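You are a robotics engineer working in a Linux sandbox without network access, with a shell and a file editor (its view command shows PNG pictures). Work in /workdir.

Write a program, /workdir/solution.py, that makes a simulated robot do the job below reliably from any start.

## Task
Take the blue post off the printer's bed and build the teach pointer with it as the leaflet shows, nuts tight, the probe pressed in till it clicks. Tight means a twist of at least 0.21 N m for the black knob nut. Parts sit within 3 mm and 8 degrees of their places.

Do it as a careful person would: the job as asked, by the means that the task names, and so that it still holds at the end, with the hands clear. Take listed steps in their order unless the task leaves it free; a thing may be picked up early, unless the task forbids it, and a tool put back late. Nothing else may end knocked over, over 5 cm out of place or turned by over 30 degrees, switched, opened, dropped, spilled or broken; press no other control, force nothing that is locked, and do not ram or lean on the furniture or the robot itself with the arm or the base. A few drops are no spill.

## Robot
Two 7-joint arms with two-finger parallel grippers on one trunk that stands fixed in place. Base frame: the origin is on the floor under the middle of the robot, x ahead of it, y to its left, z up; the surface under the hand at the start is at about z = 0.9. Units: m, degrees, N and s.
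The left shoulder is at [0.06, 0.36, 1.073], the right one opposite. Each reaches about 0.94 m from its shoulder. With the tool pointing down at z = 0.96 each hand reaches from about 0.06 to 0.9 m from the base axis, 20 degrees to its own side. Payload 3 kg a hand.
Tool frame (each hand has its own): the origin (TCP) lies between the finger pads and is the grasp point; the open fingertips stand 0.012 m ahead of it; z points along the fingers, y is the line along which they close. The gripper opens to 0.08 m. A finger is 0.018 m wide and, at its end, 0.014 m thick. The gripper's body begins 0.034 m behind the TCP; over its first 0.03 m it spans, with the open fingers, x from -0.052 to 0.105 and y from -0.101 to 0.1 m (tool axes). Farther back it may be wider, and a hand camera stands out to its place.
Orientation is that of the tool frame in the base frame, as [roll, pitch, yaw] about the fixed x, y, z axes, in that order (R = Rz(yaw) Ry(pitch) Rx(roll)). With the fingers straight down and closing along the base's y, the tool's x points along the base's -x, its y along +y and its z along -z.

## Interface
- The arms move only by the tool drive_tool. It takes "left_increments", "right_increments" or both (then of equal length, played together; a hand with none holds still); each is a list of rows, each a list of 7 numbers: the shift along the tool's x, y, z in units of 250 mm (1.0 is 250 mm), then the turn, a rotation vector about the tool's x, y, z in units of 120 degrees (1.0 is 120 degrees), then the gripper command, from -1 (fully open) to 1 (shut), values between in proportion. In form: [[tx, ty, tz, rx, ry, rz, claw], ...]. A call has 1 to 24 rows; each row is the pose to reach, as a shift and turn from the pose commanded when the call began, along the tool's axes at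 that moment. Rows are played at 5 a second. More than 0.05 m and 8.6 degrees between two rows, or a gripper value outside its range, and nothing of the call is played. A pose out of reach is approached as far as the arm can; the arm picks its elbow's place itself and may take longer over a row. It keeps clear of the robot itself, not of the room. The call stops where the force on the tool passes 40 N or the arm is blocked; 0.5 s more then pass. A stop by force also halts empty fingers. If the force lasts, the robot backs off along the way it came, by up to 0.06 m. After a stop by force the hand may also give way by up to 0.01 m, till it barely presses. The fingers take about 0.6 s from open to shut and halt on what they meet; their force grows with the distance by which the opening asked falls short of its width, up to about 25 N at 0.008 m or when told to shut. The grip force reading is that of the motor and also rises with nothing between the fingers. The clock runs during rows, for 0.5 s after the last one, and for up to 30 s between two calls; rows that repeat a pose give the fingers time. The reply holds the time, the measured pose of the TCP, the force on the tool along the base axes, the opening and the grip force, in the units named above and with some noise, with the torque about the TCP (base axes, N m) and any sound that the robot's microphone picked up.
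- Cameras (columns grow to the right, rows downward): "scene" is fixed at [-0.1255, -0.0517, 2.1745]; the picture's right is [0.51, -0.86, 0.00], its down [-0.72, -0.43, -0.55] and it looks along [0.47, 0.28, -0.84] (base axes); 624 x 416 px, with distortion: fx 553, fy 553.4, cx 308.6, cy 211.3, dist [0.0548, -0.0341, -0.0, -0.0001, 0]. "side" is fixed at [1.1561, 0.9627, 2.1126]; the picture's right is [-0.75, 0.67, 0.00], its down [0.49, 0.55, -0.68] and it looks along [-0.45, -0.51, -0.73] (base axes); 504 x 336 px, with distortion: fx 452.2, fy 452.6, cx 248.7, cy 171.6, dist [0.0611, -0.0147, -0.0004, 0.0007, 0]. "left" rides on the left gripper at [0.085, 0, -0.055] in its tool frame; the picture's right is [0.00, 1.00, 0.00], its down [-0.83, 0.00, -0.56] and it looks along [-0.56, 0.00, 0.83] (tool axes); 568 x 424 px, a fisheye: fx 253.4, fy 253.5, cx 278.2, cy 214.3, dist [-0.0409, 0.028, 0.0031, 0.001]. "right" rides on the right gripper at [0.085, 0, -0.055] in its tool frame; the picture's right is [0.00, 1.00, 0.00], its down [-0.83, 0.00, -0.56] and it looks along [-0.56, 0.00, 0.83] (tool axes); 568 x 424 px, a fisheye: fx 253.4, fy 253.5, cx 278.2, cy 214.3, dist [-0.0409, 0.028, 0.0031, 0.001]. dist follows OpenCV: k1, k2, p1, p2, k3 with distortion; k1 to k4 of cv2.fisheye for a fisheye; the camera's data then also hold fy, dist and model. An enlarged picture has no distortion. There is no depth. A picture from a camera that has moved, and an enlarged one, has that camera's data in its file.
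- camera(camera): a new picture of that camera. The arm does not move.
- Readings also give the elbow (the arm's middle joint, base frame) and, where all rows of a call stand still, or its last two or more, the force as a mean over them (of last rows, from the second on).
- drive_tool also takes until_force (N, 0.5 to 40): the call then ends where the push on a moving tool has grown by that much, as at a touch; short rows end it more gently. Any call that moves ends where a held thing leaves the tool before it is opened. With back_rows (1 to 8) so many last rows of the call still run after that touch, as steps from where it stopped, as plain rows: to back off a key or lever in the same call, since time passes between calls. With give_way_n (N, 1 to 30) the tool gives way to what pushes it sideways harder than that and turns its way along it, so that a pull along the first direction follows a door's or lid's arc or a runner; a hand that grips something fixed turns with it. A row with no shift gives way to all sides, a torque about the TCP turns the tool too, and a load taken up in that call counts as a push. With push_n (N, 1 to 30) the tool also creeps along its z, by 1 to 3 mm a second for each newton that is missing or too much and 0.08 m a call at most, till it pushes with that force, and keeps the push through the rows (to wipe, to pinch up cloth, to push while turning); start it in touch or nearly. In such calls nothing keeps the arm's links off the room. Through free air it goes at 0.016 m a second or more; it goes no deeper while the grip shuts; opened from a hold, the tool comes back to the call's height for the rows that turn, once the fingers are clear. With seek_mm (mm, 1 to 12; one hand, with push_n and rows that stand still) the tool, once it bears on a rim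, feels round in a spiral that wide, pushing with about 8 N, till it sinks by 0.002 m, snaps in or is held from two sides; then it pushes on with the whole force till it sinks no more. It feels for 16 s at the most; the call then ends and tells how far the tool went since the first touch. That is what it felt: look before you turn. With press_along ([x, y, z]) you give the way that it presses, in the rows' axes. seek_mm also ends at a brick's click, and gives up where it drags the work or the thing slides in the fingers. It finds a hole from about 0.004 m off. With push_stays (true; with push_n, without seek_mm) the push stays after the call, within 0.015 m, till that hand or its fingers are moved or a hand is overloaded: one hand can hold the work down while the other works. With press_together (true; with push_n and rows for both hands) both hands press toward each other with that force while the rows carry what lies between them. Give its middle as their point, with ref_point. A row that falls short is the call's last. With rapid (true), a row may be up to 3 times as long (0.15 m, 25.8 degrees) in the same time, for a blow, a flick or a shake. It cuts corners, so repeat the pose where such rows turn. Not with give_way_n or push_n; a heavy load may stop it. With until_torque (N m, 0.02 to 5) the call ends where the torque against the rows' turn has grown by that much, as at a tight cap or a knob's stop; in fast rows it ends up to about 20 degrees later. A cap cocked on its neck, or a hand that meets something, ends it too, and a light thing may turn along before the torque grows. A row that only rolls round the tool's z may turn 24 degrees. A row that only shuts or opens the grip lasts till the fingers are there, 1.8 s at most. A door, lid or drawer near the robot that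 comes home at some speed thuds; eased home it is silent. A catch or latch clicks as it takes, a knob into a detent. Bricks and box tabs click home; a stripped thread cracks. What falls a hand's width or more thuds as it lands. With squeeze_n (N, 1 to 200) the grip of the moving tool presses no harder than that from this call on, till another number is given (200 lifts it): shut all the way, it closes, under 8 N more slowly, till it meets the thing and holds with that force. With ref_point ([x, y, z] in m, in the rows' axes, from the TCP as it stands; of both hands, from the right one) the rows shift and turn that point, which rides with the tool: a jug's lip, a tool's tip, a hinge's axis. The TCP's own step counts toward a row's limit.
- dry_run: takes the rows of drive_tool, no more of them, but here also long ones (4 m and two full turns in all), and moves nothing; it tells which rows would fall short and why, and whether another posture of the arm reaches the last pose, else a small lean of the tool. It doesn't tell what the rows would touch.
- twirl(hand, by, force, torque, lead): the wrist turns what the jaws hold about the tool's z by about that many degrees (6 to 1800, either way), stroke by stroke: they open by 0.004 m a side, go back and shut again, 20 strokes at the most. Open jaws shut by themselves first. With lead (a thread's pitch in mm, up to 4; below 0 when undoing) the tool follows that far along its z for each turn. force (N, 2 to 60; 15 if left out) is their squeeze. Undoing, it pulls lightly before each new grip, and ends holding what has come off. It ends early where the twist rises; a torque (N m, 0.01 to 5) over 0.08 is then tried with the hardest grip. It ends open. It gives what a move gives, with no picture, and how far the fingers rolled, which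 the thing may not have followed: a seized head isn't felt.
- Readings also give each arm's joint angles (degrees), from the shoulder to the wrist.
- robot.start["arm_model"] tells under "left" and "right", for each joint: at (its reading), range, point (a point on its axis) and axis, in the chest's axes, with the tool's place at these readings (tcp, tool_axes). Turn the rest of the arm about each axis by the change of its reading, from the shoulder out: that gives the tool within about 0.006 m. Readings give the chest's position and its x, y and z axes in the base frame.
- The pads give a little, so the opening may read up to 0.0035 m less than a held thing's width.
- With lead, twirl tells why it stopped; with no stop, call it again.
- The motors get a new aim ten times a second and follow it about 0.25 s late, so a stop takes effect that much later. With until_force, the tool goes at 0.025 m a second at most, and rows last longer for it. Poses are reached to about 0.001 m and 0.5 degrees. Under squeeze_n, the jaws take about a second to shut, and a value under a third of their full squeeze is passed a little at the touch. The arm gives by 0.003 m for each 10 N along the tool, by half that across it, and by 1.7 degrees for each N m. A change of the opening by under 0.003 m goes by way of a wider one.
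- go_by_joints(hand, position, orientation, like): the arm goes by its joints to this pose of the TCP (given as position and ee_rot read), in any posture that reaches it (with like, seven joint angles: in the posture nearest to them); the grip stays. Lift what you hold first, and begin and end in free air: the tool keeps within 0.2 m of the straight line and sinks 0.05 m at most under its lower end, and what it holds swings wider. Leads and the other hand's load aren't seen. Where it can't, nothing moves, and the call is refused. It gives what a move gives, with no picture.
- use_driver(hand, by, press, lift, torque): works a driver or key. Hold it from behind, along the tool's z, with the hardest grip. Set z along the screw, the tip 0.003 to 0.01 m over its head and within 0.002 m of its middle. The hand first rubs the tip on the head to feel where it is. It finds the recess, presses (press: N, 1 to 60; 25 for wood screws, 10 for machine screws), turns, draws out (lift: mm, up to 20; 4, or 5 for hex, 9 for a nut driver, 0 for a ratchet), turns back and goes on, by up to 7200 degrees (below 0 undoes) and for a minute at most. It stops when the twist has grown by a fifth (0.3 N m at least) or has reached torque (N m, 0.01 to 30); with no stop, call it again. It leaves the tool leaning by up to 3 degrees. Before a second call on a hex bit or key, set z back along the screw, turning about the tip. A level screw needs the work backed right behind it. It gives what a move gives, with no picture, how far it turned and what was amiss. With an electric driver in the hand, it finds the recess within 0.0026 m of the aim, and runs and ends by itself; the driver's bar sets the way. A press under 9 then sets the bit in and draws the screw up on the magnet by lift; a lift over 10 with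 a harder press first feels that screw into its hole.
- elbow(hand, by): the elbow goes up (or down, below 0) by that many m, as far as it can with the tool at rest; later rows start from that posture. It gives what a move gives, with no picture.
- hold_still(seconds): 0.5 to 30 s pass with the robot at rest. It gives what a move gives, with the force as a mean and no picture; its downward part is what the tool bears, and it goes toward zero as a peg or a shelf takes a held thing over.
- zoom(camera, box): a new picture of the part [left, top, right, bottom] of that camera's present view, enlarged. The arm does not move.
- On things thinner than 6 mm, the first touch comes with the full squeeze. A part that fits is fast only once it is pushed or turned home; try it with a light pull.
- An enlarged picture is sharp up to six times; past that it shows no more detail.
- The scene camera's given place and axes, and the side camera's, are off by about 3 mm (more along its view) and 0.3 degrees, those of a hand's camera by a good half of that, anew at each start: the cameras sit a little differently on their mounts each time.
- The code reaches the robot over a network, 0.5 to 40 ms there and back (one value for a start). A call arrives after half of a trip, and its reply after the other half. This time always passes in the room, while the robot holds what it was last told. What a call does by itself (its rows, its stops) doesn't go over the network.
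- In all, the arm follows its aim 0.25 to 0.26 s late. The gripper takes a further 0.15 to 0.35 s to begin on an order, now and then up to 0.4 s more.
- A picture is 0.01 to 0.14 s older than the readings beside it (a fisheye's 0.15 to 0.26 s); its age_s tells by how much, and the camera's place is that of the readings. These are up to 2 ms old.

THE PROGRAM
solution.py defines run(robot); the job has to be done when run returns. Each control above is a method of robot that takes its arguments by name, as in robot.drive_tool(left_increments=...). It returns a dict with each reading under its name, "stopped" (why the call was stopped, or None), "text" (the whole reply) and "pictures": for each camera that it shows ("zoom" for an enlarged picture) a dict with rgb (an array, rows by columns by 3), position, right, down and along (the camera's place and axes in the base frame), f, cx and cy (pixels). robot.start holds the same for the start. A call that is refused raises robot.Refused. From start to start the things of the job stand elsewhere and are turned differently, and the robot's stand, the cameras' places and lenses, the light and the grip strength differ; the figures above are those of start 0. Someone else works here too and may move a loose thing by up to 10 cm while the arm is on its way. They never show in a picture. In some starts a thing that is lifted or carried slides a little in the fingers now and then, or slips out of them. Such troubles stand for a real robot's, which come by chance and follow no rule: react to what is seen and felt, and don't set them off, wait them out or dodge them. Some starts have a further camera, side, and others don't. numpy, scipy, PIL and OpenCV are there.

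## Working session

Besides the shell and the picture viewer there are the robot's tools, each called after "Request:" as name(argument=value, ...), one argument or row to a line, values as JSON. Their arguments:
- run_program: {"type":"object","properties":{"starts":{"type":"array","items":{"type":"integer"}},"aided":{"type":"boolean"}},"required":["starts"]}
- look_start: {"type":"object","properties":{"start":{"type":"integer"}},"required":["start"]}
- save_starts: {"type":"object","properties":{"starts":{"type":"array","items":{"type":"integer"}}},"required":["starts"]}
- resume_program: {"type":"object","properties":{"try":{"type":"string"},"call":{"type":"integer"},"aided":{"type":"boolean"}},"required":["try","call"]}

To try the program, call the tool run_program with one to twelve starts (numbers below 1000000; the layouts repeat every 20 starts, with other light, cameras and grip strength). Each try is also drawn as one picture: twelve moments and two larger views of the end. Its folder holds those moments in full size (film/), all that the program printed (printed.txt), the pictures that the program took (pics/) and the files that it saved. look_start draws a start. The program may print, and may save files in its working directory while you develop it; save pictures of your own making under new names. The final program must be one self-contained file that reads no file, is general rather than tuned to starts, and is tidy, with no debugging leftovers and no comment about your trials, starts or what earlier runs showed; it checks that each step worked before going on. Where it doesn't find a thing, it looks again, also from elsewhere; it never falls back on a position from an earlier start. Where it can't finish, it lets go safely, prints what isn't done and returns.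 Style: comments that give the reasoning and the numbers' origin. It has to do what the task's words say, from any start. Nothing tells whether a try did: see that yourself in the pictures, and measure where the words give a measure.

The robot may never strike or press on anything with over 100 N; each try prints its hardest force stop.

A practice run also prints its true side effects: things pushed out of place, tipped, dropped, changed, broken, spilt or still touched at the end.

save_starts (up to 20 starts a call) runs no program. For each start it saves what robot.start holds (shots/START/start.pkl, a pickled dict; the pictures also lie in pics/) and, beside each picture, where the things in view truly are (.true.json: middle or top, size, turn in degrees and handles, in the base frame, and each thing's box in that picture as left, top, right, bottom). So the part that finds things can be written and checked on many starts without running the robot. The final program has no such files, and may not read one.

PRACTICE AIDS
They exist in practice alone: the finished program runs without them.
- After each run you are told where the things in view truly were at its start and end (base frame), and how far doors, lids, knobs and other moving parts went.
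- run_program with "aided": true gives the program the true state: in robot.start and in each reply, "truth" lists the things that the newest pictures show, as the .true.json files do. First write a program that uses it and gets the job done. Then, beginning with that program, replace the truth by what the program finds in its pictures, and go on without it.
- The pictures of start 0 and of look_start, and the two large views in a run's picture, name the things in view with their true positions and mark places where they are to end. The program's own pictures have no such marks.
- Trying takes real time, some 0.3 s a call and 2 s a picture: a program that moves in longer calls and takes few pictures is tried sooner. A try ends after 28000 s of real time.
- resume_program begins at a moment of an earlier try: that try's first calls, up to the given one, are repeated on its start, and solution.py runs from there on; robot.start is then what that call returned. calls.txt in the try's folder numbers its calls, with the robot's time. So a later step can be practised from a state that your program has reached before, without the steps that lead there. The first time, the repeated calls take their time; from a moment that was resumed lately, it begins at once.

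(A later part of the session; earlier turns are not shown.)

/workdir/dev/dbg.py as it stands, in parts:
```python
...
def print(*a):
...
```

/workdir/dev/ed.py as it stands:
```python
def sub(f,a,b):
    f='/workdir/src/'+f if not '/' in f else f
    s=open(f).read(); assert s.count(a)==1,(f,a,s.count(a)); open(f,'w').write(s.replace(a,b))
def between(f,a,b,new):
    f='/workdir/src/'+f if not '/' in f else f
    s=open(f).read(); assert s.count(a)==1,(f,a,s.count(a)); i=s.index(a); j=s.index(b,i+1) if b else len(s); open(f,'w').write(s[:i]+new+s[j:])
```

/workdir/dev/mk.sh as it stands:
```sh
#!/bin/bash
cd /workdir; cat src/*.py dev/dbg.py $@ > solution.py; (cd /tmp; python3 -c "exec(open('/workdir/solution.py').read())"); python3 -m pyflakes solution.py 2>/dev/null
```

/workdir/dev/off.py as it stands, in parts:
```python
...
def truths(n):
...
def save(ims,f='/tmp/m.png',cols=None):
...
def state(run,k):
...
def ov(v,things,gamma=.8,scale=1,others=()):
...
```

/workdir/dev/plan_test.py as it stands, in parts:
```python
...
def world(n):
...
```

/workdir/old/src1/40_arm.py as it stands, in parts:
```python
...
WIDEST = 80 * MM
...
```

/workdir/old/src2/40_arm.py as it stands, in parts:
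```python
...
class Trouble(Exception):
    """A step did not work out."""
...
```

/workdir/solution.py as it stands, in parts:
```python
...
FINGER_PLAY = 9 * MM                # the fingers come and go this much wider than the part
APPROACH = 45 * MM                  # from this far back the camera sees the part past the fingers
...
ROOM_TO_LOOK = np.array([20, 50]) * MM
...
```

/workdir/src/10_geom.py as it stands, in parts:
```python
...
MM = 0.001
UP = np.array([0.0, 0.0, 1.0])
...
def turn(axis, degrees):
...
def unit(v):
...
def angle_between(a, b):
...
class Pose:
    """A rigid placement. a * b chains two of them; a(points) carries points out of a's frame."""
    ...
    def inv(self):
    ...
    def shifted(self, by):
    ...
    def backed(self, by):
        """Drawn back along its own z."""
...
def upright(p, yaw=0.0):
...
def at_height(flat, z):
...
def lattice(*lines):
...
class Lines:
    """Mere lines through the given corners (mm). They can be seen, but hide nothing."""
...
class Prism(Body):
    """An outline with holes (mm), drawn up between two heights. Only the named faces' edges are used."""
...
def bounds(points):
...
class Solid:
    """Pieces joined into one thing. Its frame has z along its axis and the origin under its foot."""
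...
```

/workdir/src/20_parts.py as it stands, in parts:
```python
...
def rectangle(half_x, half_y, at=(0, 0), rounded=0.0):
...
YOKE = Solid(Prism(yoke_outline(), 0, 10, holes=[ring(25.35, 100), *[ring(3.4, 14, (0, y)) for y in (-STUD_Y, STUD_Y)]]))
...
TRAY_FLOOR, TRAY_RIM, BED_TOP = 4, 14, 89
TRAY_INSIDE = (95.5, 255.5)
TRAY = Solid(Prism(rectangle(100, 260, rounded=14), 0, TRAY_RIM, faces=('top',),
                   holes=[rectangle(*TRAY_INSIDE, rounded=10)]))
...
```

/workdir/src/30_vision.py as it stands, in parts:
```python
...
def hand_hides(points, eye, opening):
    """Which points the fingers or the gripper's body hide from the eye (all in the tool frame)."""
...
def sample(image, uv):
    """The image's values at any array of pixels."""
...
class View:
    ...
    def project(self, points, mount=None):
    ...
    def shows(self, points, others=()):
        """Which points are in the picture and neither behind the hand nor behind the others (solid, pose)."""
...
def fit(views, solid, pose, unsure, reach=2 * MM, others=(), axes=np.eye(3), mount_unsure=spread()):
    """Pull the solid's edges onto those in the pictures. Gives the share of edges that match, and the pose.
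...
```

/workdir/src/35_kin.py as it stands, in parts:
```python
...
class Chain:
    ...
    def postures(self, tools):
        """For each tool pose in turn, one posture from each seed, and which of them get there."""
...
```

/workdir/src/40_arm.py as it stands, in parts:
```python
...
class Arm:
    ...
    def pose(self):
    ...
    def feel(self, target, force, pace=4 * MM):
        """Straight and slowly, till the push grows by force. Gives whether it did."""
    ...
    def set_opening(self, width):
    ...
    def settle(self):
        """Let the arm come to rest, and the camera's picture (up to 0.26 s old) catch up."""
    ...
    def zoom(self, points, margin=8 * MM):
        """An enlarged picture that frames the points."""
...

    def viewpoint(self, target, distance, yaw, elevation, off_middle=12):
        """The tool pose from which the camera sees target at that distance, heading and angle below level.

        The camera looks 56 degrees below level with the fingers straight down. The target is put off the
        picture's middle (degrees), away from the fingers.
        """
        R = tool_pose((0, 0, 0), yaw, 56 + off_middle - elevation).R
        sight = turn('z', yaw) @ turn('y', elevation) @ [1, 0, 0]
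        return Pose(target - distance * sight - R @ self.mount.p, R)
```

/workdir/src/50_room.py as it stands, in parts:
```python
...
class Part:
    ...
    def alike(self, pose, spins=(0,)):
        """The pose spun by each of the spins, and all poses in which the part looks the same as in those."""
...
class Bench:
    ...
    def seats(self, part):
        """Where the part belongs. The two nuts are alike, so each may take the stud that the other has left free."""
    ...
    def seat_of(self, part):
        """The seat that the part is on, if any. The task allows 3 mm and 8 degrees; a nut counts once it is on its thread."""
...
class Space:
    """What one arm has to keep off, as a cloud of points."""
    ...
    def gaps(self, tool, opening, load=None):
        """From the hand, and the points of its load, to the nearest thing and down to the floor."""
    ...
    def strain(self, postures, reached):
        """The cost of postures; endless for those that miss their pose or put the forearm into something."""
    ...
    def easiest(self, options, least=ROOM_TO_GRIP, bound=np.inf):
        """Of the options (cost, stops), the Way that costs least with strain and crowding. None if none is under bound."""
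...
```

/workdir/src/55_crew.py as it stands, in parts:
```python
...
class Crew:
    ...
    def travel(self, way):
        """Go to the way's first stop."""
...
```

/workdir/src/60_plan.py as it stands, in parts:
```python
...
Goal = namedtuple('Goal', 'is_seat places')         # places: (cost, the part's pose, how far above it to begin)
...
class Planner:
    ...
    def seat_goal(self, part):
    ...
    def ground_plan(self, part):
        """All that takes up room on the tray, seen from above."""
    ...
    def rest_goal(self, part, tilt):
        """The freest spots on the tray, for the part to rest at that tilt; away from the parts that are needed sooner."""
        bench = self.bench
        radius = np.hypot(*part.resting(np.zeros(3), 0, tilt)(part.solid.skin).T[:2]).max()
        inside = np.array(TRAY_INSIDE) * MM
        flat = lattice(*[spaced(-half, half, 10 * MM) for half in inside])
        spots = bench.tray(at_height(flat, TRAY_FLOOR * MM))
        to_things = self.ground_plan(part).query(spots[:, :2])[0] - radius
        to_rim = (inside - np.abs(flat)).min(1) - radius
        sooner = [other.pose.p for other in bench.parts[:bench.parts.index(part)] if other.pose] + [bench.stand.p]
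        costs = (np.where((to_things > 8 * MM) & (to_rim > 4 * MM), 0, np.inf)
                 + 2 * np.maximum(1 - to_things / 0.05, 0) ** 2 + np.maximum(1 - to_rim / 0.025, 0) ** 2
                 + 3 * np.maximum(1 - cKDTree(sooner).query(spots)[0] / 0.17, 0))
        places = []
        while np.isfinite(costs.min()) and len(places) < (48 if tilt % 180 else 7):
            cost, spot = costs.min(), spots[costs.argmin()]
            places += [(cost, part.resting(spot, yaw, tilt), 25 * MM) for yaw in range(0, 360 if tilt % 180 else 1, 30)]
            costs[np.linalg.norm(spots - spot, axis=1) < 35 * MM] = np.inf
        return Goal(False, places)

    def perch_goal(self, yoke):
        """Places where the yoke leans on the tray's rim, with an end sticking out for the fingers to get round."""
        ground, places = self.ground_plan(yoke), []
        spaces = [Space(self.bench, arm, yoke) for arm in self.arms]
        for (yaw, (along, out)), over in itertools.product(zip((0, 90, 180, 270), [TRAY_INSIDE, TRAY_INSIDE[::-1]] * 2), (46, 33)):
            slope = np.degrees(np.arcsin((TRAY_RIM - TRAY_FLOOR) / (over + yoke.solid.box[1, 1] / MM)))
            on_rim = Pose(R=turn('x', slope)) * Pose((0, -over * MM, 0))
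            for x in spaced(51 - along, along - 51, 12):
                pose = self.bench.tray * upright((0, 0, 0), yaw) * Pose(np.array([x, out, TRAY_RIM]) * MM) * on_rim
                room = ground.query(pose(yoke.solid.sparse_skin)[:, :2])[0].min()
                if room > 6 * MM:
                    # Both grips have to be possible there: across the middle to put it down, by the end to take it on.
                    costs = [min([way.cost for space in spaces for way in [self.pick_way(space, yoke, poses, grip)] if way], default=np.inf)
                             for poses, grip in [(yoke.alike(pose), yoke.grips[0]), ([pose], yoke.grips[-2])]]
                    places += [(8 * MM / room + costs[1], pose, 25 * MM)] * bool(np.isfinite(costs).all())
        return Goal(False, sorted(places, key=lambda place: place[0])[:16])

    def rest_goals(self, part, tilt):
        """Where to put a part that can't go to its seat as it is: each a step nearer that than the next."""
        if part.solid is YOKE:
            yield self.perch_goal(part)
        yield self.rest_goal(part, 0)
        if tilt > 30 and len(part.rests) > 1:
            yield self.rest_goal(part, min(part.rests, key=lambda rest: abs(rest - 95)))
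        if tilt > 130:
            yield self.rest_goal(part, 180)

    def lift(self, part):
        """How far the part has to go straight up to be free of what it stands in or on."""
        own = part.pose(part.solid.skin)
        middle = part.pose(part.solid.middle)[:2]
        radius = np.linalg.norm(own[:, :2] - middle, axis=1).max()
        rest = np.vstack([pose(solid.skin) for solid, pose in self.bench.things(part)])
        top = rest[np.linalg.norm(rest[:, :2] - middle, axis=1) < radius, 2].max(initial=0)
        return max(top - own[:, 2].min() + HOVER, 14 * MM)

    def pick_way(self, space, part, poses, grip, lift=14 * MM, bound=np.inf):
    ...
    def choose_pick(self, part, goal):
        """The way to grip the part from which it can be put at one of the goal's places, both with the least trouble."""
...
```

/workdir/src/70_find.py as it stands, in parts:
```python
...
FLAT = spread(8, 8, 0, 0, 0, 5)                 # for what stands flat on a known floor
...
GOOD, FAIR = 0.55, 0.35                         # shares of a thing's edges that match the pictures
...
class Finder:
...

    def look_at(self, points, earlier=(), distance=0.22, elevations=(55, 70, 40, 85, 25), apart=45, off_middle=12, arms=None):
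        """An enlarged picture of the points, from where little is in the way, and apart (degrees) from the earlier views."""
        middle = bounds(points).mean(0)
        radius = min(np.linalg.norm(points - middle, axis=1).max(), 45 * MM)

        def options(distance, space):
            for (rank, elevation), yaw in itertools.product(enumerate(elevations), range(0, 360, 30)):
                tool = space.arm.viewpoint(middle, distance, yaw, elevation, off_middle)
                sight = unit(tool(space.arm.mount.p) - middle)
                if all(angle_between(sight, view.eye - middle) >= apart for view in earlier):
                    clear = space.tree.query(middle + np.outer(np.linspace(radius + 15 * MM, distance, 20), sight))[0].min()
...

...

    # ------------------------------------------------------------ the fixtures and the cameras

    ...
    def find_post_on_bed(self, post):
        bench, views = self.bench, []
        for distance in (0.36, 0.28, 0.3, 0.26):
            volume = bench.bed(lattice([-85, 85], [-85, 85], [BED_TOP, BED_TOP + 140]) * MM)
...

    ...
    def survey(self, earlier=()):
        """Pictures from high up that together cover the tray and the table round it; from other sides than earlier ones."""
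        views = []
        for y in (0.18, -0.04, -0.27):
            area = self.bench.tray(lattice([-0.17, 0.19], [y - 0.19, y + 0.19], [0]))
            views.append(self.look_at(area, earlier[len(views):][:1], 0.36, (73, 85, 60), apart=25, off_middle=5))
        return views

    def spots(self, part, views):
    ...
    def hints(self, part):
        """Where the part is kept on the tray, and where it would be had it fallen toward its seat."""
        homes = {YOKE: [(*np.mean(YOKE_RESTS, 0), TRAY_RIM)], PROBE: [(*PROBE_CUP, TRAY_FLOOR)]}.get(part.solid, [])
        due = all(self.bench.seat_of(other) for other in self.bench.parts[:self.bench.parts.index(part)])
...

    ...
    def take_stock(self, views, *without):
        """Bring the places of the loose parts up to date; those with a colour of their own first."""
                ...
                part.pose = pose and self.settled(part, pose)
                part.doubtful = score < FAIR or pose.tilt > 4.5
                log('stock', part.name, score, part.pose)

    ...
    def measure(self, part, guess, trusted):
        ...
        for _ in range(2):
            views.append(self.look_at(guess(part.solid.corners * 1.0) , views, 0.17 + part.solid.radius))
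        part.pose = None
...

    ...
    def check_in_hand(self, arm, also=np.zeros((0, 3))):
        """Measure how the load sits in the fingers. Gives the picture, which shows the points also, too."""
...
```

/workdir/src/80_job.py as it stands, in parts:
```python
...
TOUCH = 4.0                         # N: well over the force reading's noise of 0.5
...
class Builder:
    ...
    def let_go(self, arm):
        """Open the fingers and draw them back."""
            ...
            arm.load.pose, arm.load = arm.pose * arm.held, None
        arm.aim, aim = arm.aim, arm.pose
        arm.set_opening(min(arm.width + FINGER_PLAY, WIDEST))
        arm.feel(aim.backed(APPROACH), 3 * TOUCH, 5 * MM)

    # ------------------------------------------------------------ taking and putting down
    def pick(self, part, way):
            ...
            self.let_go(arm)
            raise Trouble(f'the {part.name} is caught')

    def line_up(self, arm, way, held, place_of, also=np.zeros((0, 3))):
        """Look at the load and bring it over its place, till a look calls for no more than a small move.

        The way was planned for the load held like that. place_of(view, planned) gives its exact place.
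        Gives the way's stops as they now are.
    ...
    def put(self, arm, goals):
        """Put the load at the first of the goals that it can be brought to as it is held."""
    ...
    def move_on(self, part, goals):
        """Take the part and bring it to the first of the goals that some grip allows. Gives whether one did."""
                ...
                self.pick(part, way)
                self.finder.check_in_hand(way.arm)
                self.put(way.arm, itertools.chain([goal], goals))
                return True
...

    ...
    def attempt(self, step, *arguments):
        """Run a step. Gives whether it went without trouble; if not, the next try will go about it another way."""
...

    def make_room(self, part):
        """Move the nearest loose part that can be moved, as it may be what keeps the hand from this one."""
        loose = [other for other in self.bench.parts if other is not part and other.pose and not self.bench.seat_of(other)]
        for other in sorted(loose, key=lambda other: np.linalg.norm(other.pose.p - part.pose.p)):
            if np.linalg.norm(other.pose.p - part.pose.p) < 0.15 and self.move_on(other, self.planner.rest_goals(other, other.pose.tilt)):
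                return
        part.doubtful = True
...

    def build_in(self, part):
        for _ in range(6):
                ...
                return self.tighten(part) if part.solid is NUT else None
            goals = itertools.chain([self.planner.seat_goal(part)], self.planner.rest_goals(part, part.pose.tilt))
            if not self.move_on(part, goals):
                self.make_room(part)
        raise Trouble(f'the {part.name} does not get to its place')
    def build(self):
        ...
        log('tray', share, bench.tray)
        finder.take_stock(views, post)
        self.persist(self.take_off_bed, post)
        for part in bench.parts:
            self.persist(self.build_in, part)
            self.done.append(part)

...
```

View /tmp/m.png

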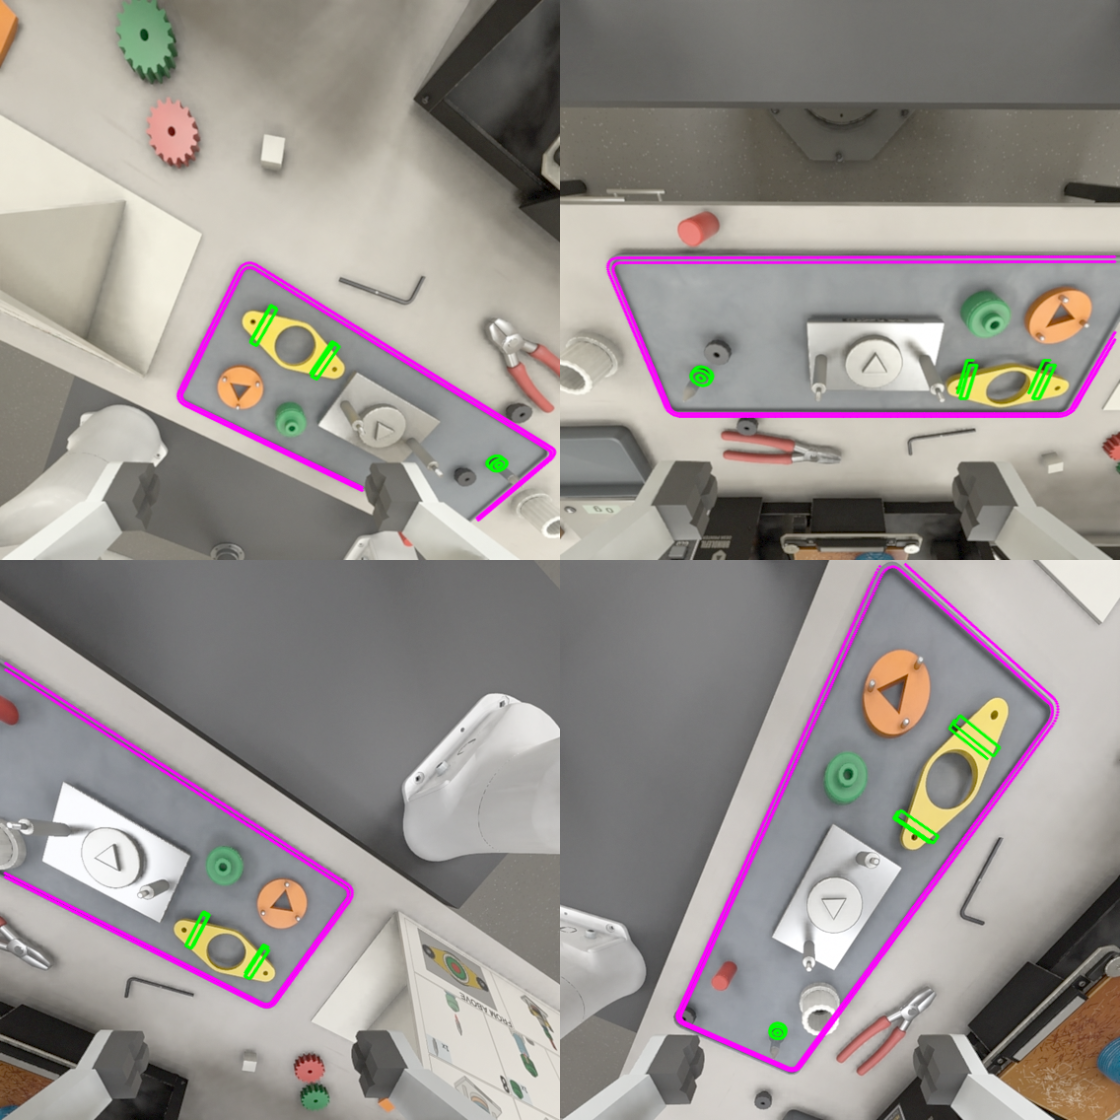

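```bash
cd /workdir; export OMP_NUM_THREADS=1; cat > /tmp/r3.py <<'EOF'
exec(open('dev/off.py').read())
def loop(f,z): return at_height(np.vstack([f,f[:1]]),z)
O=rectangle(100,260,rounded=14); I=rectangle(*TRAY_INSIDE,rounded=10)
body=Prism(O,0,14,faces=(),holes=[I])
M={'top':TRAY,'all':Solid(body,Lines(loop(O,0),loop(O,14),loop(I,4),loop(I,14))),'outer':Solid(body,Lines(loop(O,0),loop(O,14))),'three':Solid(body,Lines(loop(O,0),loop(O,14),loop(I,14)))}
for run,true in (('029_start10',(.39,.03)),('029_start1',(.34,-.02))):
  for ks in ((1,),(2,3),(5,6),(8,9,10),(12,13,14),(15,16,17)):
    vs=[state(run,k)[0] for k in ks]; T=upright([*true,.9]); out=[]
    for nm,m in M.items():
        r=[fit(vs,m,T.shifted([d,d,0]),FLAT,6*MM) for d in (-.003,.003)]
        out.append(f'{nm} {r[0][0]:.2f} '+' '.join(str(((p.p-T.p)[:2]*1000).round(1)) for _,p in r))
    print(ks,' | '.join(out))
v=vs[0]; print(v.rgb.shape)
v,C,B=state('029_start10',3); T=upright([.39,.03,.9]); v2=state('029_start10',5)[0]
save([ov(v,[(M['all'],T)],gamma=.7),(255*(v.rgb/255)**.7).astype(np.uint8)])
EOF
python3 /tmp/r3.py
```

```text
(1,) top 0.57 [-5. -2.] [ 0.4 -1.9] | all 0.53 [-0.4 -2. ] [-0.3 -2. ] | outer 0.65 [-0.  -6.7] [-0.   2.7] | three 0.58 [ 0.3 -2. ] [ 0.3 -2. ]
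(2, 3) top 0.30 [-2.2  7.9] [3.  3.1] | all 0.29 [-2.1  3.5] [2.1 3.7] | outer 0.23 [-3.4  8.2] [1.9 8.4] | three 0.30 [-2.1  7.9] [2.1 3.7]
(5, 6) top 0.33 [-2.7 -6.3] [ 1.4 -5.7] | all 0.32 [-2.4 -2.1] [ 1.2 -3.1] | outer 0.38 [-2.8 -6.9] [ 1.3 -6.8] | three 0.33 [-2.5 -6.5] [ 1.4 -5.7]
(8, 9, 10) top 0.45 [-2.8 -1.4] [0.1 4.5] | all 0.46 [-3.5 -1. ] [0.3 1.9] | outer 0.46 [-4.  -2.2] [3.  4.2] | three 0.45 [-4.  -2.2] [1. 2.]
(12, 13, 14) top 0.60 [-1.8 -4.9] [-0.2  4.1] | all 0.56 [-2.1 -2.3] [-0.1  0.7] | outer 0.49 [-2.3 -4.9] [2.6 1.3] | three 0.62 [-2.2 -5. ] [0.4 3.9]
(15, 16, 17) top 0.45 [-3.2 -1.8] [0.8 0.9] | all 0.57 [-1.7 -1.9] [0.8 0.4] | outer 0.46 [-3.4 -2.9] [3.3 4.9] | three 0.45 [-3.2 -1.8] [0.8 0.9]
(1,) top 0.35 [-2.6 -0.7] [1.2 3.8] | all 0.59 [-1.  -3.9] [1.9 4. ] | outer 0.53 [-2.6 -5.2] [1.6 8.3] | three 0.35 [-2.6 -0.7] [1.2 3.8]
(2, 3) top 0.45 [-1.7  6.3] [2.4 6.4] | all 0.41 [-1.6  3.2] [2.4 2.7] | outer 0.28 [-3.6  8.4] [1.3 8.4] | three 0.42 [-1.7  6.3] [1.5 7.1]
(5, 6) top 0.30 [-1.6 -5.3] [ 1.7 -4.5] | all 0.30 [-1.5 -5.2] [ 0.3 -4.4] | outer 0.53 [-4.2 -8.8] [ 0.9 -9.8] | three 0.28 [-2.4 -5. ] [ 1.7 -4.5]
(8, 9, 10) top 0.54 [-2.4 -2.2] [1.3 2.3] | all 0.47 [-2.5 -2.3] [0.6 1.4] | outer 0.51 [-4.1 -2.3] [2.  3.6] | three 0.53 [-2.4 -2.2] [1.3 2.3]
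(12, 13, 14) top 0.61 [-2.  -2.1] [1.8 2.4] | all 0.47 [-2.7 -2.1] [1.1 2.4] | outer 0.51 [-2.3 -2.1] [2.3 0.9] | three 0.60 [-2.  -2.1] [1.8 2.4]
(15, 16, 17) top 0.61 [-1.6 -2.4] [1.7 2.1] | all 0.55 [-1.6 -2.4] [1.6 2. ] | outer 0.78 [-2.  -2.8] [1.3 1.2] | three 0.65 [-1.6 -2.8] [1.3 2.1]
(568, 568, 3)
```

View /tmp/m.png

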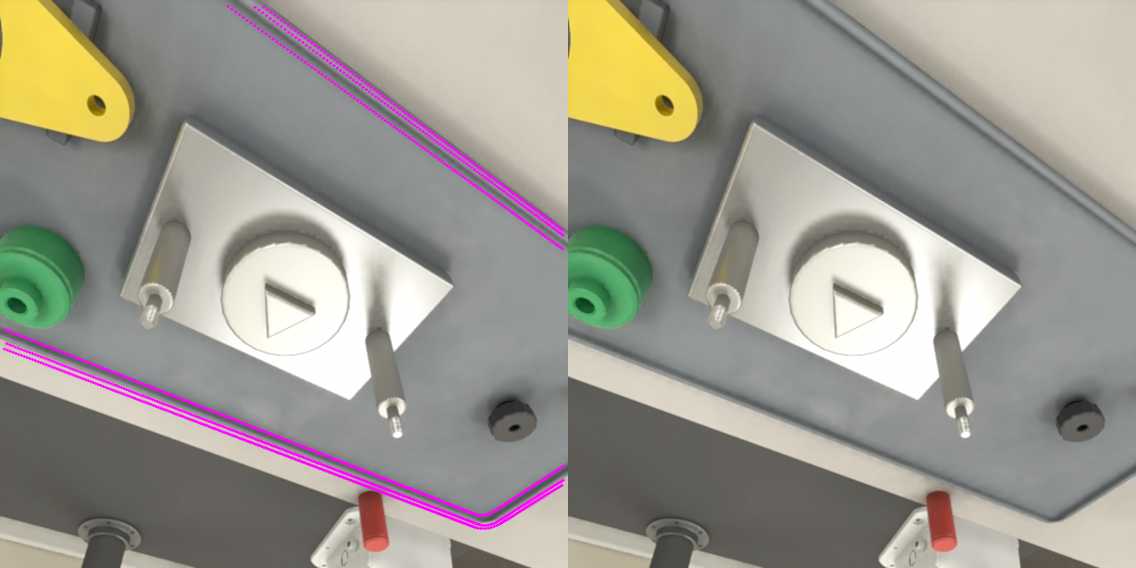

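```bash
cd /workdir; export OMP_NUM_THREADS=1; cat > /tmp/r3.py <<'EOF'
exec(open('dev/off.py').read())
print(truths(10)['pointer kit tray'][0])
# silhouette: strongest edge near the outer top line, as a function of the view's inclination across the rim
rows=[]
for run,true in (('029_start10',(.39,.03)),('029_start1',(.34,-.02))):
  mounts={}
  for k in (8,9,10,12,13,14,15,16,17): v=state(run,k)[0]; mounts[v.arm.side]=v.arm.mount
  for k in (2,3,5,6,8,9,10,12,13,14,15,16,17):
    v=state(run,k)[0]; v.arm.mount=mounts.get(v.arm.side,v.arm.mount); T=upright([*true,.9])
    for n,half,other in (((1,0,0),.1,.24),((-1,0,0),.1,.24),((0,1,0),.26,.08),((0,-1,0),.26,.08)):
        n=np.array(n,float); t=np.cross(UP,n)
        for s in np.arange(-other,other-.039,.04):
            base=T.p+n*half+np.outer(np.linspace(s,s+.04,12),t)+.007*UP
            if not v.shows(base).all(): continue
            o=np.arange(-20,20,.25)*MM
            prof=sample(v.image,v.project(base[:,None]+o[:,None]*n)).mean((0,2))
            g=np.gradient(prof); i=g.argmax(); e=v.eye-base.mean(0)
            if g[i]*4>4: rows.append((abs(n[1]),e@n/e[2],o[i]*1000))
R=np.array(rows)
for ax in (0,1):
    for lo in np.arange(-1.2,1.2,.2):
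        m=(R[:,0]==ax)&(R[:,1]>lo)&(R[:,1]<=lo+.2)
        if m.sum(): print(ax,round(lo+.1,1),m.sum(),np.percentile(R[m,2],[25,50,75]).round(1))
EOF
python3 /tmp/r3.py
```

```text
Traceback (most recent call last):
  File "/tmp/r3.py", line 2, in <module>
    print(truths(10)['pointer kit tray'][0])
          ~~~~~~~~~~^^^^^^^^^^^^^^^^^^^^
KeyError: 'pointer kit tray'
```

```bash
cd /workdir; export OMP_NUM_THREADS=1; sed -i "s/^print(truths.*/print([t for t in pickle.load(open('runs\/029_start10\/v009.pkl','rb'))['truth'] if 'tray' in t['name']])/" /tmp/r3.py; python3 /tmp/r3.py
```

```text
[{'name': 'pointer kit tray', 'centre': [0.39, 0.03, 0.907], 'size': [0.52, 0.2, 0.014], 'yaw': -90.0, 'tilt': 0, 'foot_top_z': [0.9, 0.914]}]
0 -0.9 103 [-1.5  0.8  2.3]
0 -0.7 9 [-1.5 -0.2  0.5]
0 -0.5 101 [-1.   1.2  3.5]
0 -0.3 25 [-2.8 -2.3 -1.2]
0 -0.1 124 [-1.8 -1.   2.3]
0 0.1 23 [-2.5 -2.3  1.5]
0 0.3 33 [4.5 5.5 6.2]
1 -0.9 17 [ 1.8  5.  12.8]
1 -0.7 28 [-1.  -0.5  1.2]
1 -0.5 4 [2.1 2.4 2.8]
1 -0.3 8 [-3.  -1.4  0.6]
1 -0.1 8 [-3.8 -2.9 -1.7]
1 0.1 24 [0.7 3.4 4.8]
```

```bash
cd /workdir; export OMP_NUM_THREADS=1; cat > /tmp/r3.py <<'EOF'
exec(open('dev/off.py').read())
def loop(f,z): return at_height(np.vstack([f,f[:1]]),z)
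sets=[]
for run,true in (('029_start10',(.39,.03)),('029_start1',(.34,-.02))):
  for ks in ((1,),(8,9,10),(12,13,14),(15,16,17)):
    sets.append(([state(run,k)[0] for k in ks],upright([*true,.9])))
for d in (0,1.5,3):
  for z in (7,9.5,12):
    m=Solid(Lines(loop(rectangle(100-d,260-d,rounded=12),z),spacing=3*MM))
    r=[(q,np.linalg.norm((p.p-T.p)[:2])*1000) for vs,T in sets for e in (-.003,.003) for q,p in [fit(vs,m,T.shifted([e,e,0]),FLAT,6*MM)]]
    r=np.array(r); print(d,z,r[:,0].mean().round(2),r[:,1].round(1))
EOF
python3 /tmp/r3.py
```

```text
0 7 0.63 [2.8 2.2 2.2 3.  4.6 4.1 3.  2.3 2.2 2.2 4.5 2.8 3.4 2.8 3.8 3.3]
0 9.5 0.63 [4.2 4.2 2.1 2.4 4.6 0.9 4.9 3.6 3.4 4.8 4.8 2.  4.9 1.9 3.4 2.6]
0 12 0.59 [5.6 1.6 6.9 4.8 5.1 4.  3.7 5.4 4.7 6.8 6.  2.1 5.9 2.1 3.  2. ]
1.5 7 0.65 [1.9 1.9 4.6 5.5 4.9 3.6 3.2 3.3 1.7 1.8 2.7 5.1 3.9 5.1 3.  3.9]
1.5 9.5 0.66 [2.5 2.6 2.5 4.  2.6 3.9 2.3 2.2 1.9 1.9 3.5 4.3 4.5 4.2 4.8 4.3]
1.5 12 0.62 [4.1 4.1 4.8 3.4 4.3 1.4 4.8 1.2 2.8 5.2 5.3 3.7 4.7 0.8 5.6 2.8]
3 7 0.63 [3.9 3.7 4.4 2.9 4.7 3.2 4.8 3.4 4.1 2.1 2.7 2.6 2.8 2.8 4.7 0.9]
3 9.5 0.67 [3.5 2.7 3.8 2.8 2.3 3.4 2.5 3.2 2.1 1.8 4.4 4.2 4.1 4.3 4.2 0.8]
3 12 0.66 [3.8 2.7 4.2 2.5 3.1 2.6 2.6 1.4 1.8 1.8 1.6 3.1 1.6 3.2 4.  1. ]
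```

```bash
cd /workdir; export OMP_NUM_THREADS=1; python3 - <<'EOF'
exec(open('dev/ed.py').read())
between('20_parts.py',"TRAY = Solid(","YOKE_RESTS",
'''TRAY_WALLS = rectangle(100, 260, rounded=14), rectangle(*TRAY_INSIDE, rounded=10)
TRAY = Solid(Prism(TRAY_WALLS[0], 0, TRAY_RIM, holes=TRAY_WALLS[1:], faces=('top',)),
             Lines(*[at_height(np.vstack([wall, wall[:1]]), z) for wall, z in zip(TRAY_WALLS, (0, TRAY_FLOOR))], spacing=3 * MM))
''')
between('70_find.py',"    def look_at(self","    # ------------------------------------------------------------ the fixtures",
'''    def bring_camera(self, points, earlier, distance, elevations=(55, 70, 40, 85, 25), apart=45, arms=None):
        """Go to where little is in the way of the points, apart (degrees) from the earlier views. Gives the arm."""
        middle = bounds(points).mean(0)
        radius = min(np.linalg.norm(points - middle, axis=1).max(), 45 * MM)

        def options(distance, space):
            arm = space.arm
            for (rank, elevation), yaw in itertools.product(enumerate(elevations), range(0, 360, 30)):
                tool = arm.viewpoint(middle, distance, yaw, elevation)
                sight = unit(tool(arm.mount.p) - middle)
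                if all(angle_between(sight, view.eye - middle) >= apart for view in earlier):
                    clear = space.tree.query(middle + np.outer(np.linspace(radius + 15 * MM, distance, 20), sight))[0].min()
                    hidden = hand_hides(tool.inv()(points), arm.mount.p, arm.opening).mean()
                    yield 0.25 * rank + 5 * max(1 - clear / radius, 0) + 8 * hidden, [(tool, arm.opening)]

        for farther in (1, 1.2, 1.45):
            way = self.crew.easiest(functools.partial(options, farther * distance), ROOM_TO_LOOK, arms)
            if way:
                self.crew.travel(way)
                way.arm.settle()
                return way.arm
        raise Trouble(f'no camera gets a view of {np.round(middle, 2)}')

    def look_at(self, points, *where, **how):
        return self.bring_camera(points, *where, **how).zoom(points)

''')
between('70_find.py',"        views = []\n        for y in (0.18","        return views\n",
'''        views = []
        for y in (0.23, 0.03, -0.17, -0.37):
            tiles = [self.bench.tray(lattice(np.linspace(-0.105, 0.105, 5) + x, np.linspace(-0.115, 0.115, 5) + y, [0])) for x in (-0.045, 0.135)]
            arm = self.bring_camera(np.vstack(tiles), earlier[len(views):][:1], 0.3, (73, 62, 85), apart=25)
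            views += [arm.zoom(tile, 0) for tile in tiles]
''')
sub('70_find.py',"guess(part.solid.corners * 1.0) , views","guess(part.solid.corners), views")
sub('70_find.py',"for distance in (0.36, 0.28, 0.3, 0.26):","for distance in (0.36, 0.3, 0.33, 0.3):")
sub('70_find.py',"part.doubtful = score < FAIR or pose.tilt > 4.5","part.doubtful = score < GOOD or pose.tilt > 4.5")
sub('40_arm.py',"yaw, elevation, off_middle=12):","yaw, elevation):")
sub('40_arm.py',"""The target is put off the
        picture's middle (degrees), away from the fingers.""","""The target is put 14 degrees
        off the picture's middle, away from the fingers.""")
sub('40_arm.py',"56 + off_middle - elevation","56 + 14 - elevation")
# rest goals
sub('60_plan.py',"""        sooner = [other.pose.p for other in bench.parts[:bench.parts.index(part)] if other.pose] + [bench.stand.p]
""","""        sooner = [other.pose.p for other in bench.parts[:bench.parts.index(part) + 1] if other.pose] + [bench.stand.p]
""")
sub('60_plan.py',"""away from the parts that are needed sooner.""","""away from here and from parts needed sooner.""")
sub('60_plan.py',"""        yield self.rest_goal(part, 0)
""","""        if part.solid is not YOKE or tilt > 30:
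            yield self.rest_goal(part, 0)
""")
sub('60_plan.py',"""    def lift(self, part):""","""    def goals(self, part):
        yield self.seat_goal(part)
        yield from self.rest_goals(part, part.pose.tilt)

    def in_the_way(self, part):
        \"\"\"The loose parts, nearest first, without which there would be a grip for this one.\"\"\"
        loose = [other for other in self.bench.parts if other is not part and other.pose and not self.bench.seat_of(other)]
        for other in sorted(loose, key=lambda other: np.linalg.norm(other.pose.p - part.pose.p)):
            pose, other.pose = other.pose, None
            possible = any(self.choose_pick(part, goal) for goal in self.goals(part))
            other.pose = pose
            if possible:
                yield other

    def lift(self, part):""")
sub('60_plan.py',"""    def goals(self, part):
        yield self.seat_goal(part)
        yield from self.rest_goals(part, part.pose.tilt)
""","""    def goals(self, part):
        return itertools.chain([self.seat_goal(part)], self.rest_goals(part, part.pose.tilt))
""")
between('80_job.py',"    def make_room(self","    def build_in(",
'''    def make_room(self, part):
        if not any(self.move_on(other, self.planner.rest_goals(other, other.pose.tilt)) for other in self.planner.in_the_way(part)):
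            part.doubtful = True
            raise Trouble(f'the {part.name} cannot be gripped where it is')

''')
sub('80_job.py',"""            goals = itertools.chain([self.planner.seat_goal(part)], self.planner.rest_goals(part, part.pose.tilt))
            if not self.move_on(part, goals):
""","""            if not self.move_on(part, self.planner.goals(part)):
""")
sub('80_job.py',"""        arm.aim, aim = arm.aim, arm.pose
        arm.set_opening(min(arm.width + FINGER_PLAY, WIDEST))
        arm.feel(aim.backed(APPROACH), 3 * TOUCH, 5 * MM)
""","""        here = arm.pose
        arm.set_opening(min(arm.width + FINGER_PLAY, WIDEST))
        arm.feel(here.backed(APPROACH), 3 * TOUCH, 5 * MM)
""")
sub('80_job.py',"""            raise Trouble(f'the {part.name} is caught')
""","""            raise Trouble(f'the {part.name} is caught')
        self.finder.check_in_hand(arm)
        if (arm.pose * arm.held).p[2] - before.p[2] < 4 * MM and part.solid is not YOKE:
            self.let_go(arm)
            raise Trouble(f'the {part.name} did not come up with the fingers')
""")
sub('80_job.py',"""                self.finder.check_in_hand(way.arm)
                self.put(""","""                self.put(""")
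sub('80_job.py',"""        finder.take_stock(views, post)
""","""        finder.take_stock(views, post)
        for part in bench.parts:
            if part.doubtful and part is not post:
                self.attempt(finder.locate, part)
""")
EOF
(python3 dev/plan_test.py 0 1  > /tmp/pa.txt 2>&1 &  python3 dev/plan_test.py 2 15 > /tmp/pb.txt 2>&1; wait); grep -hE "^[0-9]|FAIL|NO|None|Error|no truth| up |yoke|[dT][0-9]+s" /tmp/pa.txt /tmp/pb.txt; sh dev/mk.sh
```

```text
0 [0.35 0.13]
   FAIL yoke [ 35. 160.] 0 1.0s
1 [ 0.35 -0.02]
   FAIL yoke [ 35. 160.] 0 0.8s
2 [ 0.4  -0.07]
   FAIL yoke [ 35. 160.] 0 0.5s
15 [0.35 0.13]
   FAIL yoke [ 35. 160.] 0 0.3s
```

```bash
cd /workdir; export OMP_NUM_THREADS=1; cat > /tmp/r2.py <<'EOF'
__name__='x'
exec(open('dev/plan_test.py').read())
for n in (0,1,2,15):
    r,C,B,st=world(n); P=Planner(B,C.arms)
    for p in B.parts[:2]: p.pose=B.seats(p)[0]
    y=B.parts[2]; print(n,[(p.name,((p.pose.p[:2]-st)*1000).round().tolist()) for p in B.parts[3:] if p.pose])
    g=P.perch_goal(y); print('  ',[(round(c,1),((p.p[:2]-st)*1000).round().tolist()) for c,p,_ in g.places])
    t=time.time(); print('  in way',[o.name for o in P.in_the_way(y)],time.time()-t)
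    if n==0:
        for yy in (-150,-176,-195):
            pose=B.tray*upright((0,0,0),90)*Pose(np.array([yy,95.5,14])*MM)*Pose(R=turn('x',5.5))*Pose((0,-.033,0))
            for a in C.arms:
              S=Space(B,a,y)
              for gr,ps in ((y.grips[0],y.alike(pose)),(y.grips[-2],[pose])):
                print(yy,a.side,[ (S.gaps(p*gr.tool,gr.width+FINGER_PLAY)*1000).round(1).tolist() for p in ps],[S.strain(*a.chain.postures([p*gr.tool])).min().round(1) for p in ps])
EOF
python3 /tmp/r2.py
```

```text
0 [('knob nut', [73.0, -276.0]), ('knob nut', [-122.0, 124.0]), ('collar', [51.0, -145.0]), ('cap', [-36.0, 110.0]), ('probe', [30.0, -205.0]), ('guard', [-87.0, -91.0])]
   []
  in way ['guard', 'probe'] 9.43823766708374
-150 left [[-3.8, 1.4], [-3.8, 1.4]] [np.float64(0.2), np.float64(0.2)]
-150 left [[15.7, 11.1]] [np.float64(0.4)]
-150 right [[-3.8, 1.4], [-3.8, 1.4]] [np.float64(0.4), np.float64(0.4)]
-150 right [[15.7, 11.1]] [np.float64(0.8)]
-176 left [[-2.9, 1.4], [-0.1, 1.4]] [np.float64(0.1), np.float64(0.1)]
-176 left [[15.7, 11.1]] [np.float64(0.3)]
-176 right [[-2.9, 1.4], [-0.1, 1.4]] [np.float64(0.5), np.float64(0.5)]
-176 right [[15.7, 11.1]] [np.float64(1.1)]
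-195 left [[-2.8, 1.4], [-0.1, 1.4]] [np.float64(0.1), np.float64(0.1)]
-195 left [[15.7, 11.1]] [np.float64(0.2)]
-195 right [[-2.8, 1.4], [-0.1, 1.4]] [np.float64(0.6), np.float64(0.6)]
-195 right [[15.7, 11.1]] [np.float64(1.3)]
1 [('knob nut', [-96.0, -232.0]), ('knob nut', [68.0, -325.0]), ('collar', [54.0, -124.0]), ('cap', [-55.0, 110.0]), ('probe', [30.0, -205.0]), ('guard', [-73.0, -141.0])]
   []
  in way ['cap', 'guard', 'probe'] 8.111661911010742
2 [('knob nut', [114.0, -114.0]), ('knob nut', [104.0, -65.0]), ('collar', [-36.0, -149.0]), ('cap', [-55.0, 110.0]), ('probe', [30.0, -205.0]), ('guard', [107.0, -195.0])]
   []
  in way ['cap', 'collar'] 6.544734716415405
15 [('knob nut', [3.0, -282.0]), ('knob nut', [-94.0, -76.0]), ('collar', [22.0, -151.0]), ('cap', [-55.0, 110.0]), ('probe', [30.0, -205.0]), ('guard', [-89.0, -219.0])]
   []
  in way ['knob nut', 'guard'] 5.385562419891357
```

```bash
cd /workdir; export OMP_NUM_THREADS=1; python3 - <<'EOF'
exec(open('dev/ed.py').read())
between('60_plan.py',"                room = ground.query(","        return Goal(False, sorted(places",
'''                room = ground.query(pose(footprint)[:, :2])[0].min()
                # The grip by the end, which this is all for, has to be possible there.
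                ways = [self.pick_way(space, yoke, [pose], yoke.grips[-2]) for space in spaces if room > 3 * MM]
                places += [(8 * MM / room + min(way.cost for way in ways if way), pose, 25 * MM)] if any(ways) else []
''')
sub('60_plan.py',"""        ground, places = self.ground_plan(yoke), []
""","""        ground, places = self.ground_plan(yoke), []
        fingers = lattice([-47, -40, 40, 47], [-9, 0, 9], [0]) * MM
        footprint = np.vstack([yoke.solid.sparse_skin, fingers])
""")
EOF
(python3 dev/plan_test.py 0 1  > /tmp/pa.txt 2>&1 &  python3 dev/plan_test.py 2 15 > /tmp/pb.txt 2>&1; wait); grep -hE "^[0-9]|FAIL|NO|None|Error|no truth| up |yoke|[dT][0-9]+s" /tmp/pa.txt /tmp/pb.txt; sh dev/mk.sh
```

```text
0 [0.35 0.13]
   yoke         g1 r c3.3 (35,161,22) yaw90 lean-10 -> r c1.7 (-70,-181,19) yaw-0 lean-16 2.7s d d
   yoke         g0 r c2.0 (-138,-181,20) yaw0 lean6 -> r c0.7 (0,-66,75) yaw90 lean12 0.6s d d
1 [ 0.35 -0.02]
   yoke         g1 l c3.4 (35,158,25) yaw-90 lean-10 -> l c1.8 (-73,-146,22) yaw180 lean-4 2.4s d d
   yoke         g0 l c1.4 (-138,-146,20) yaw0 lean6 -> l c0.9 (0,66,75) yaw-90 lean12 0.6s d d
2 [ 0.4  -0.07]
   yoke         g1 r c4.7 (35,162,25) yaw90 lean-10 -> r c3.3 (-73,181,22) yaw180 lean-4 2.5s d d d
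   yoke         g0 r c1.4 (-138,181,20) yaw0 lean6 -> r c1.0 (0,-66,75) yaw90 lean12 0.6s d d
15 [0.35 0.13]
   FAIL yoke [ 35. 160.] 0 0.1s
```

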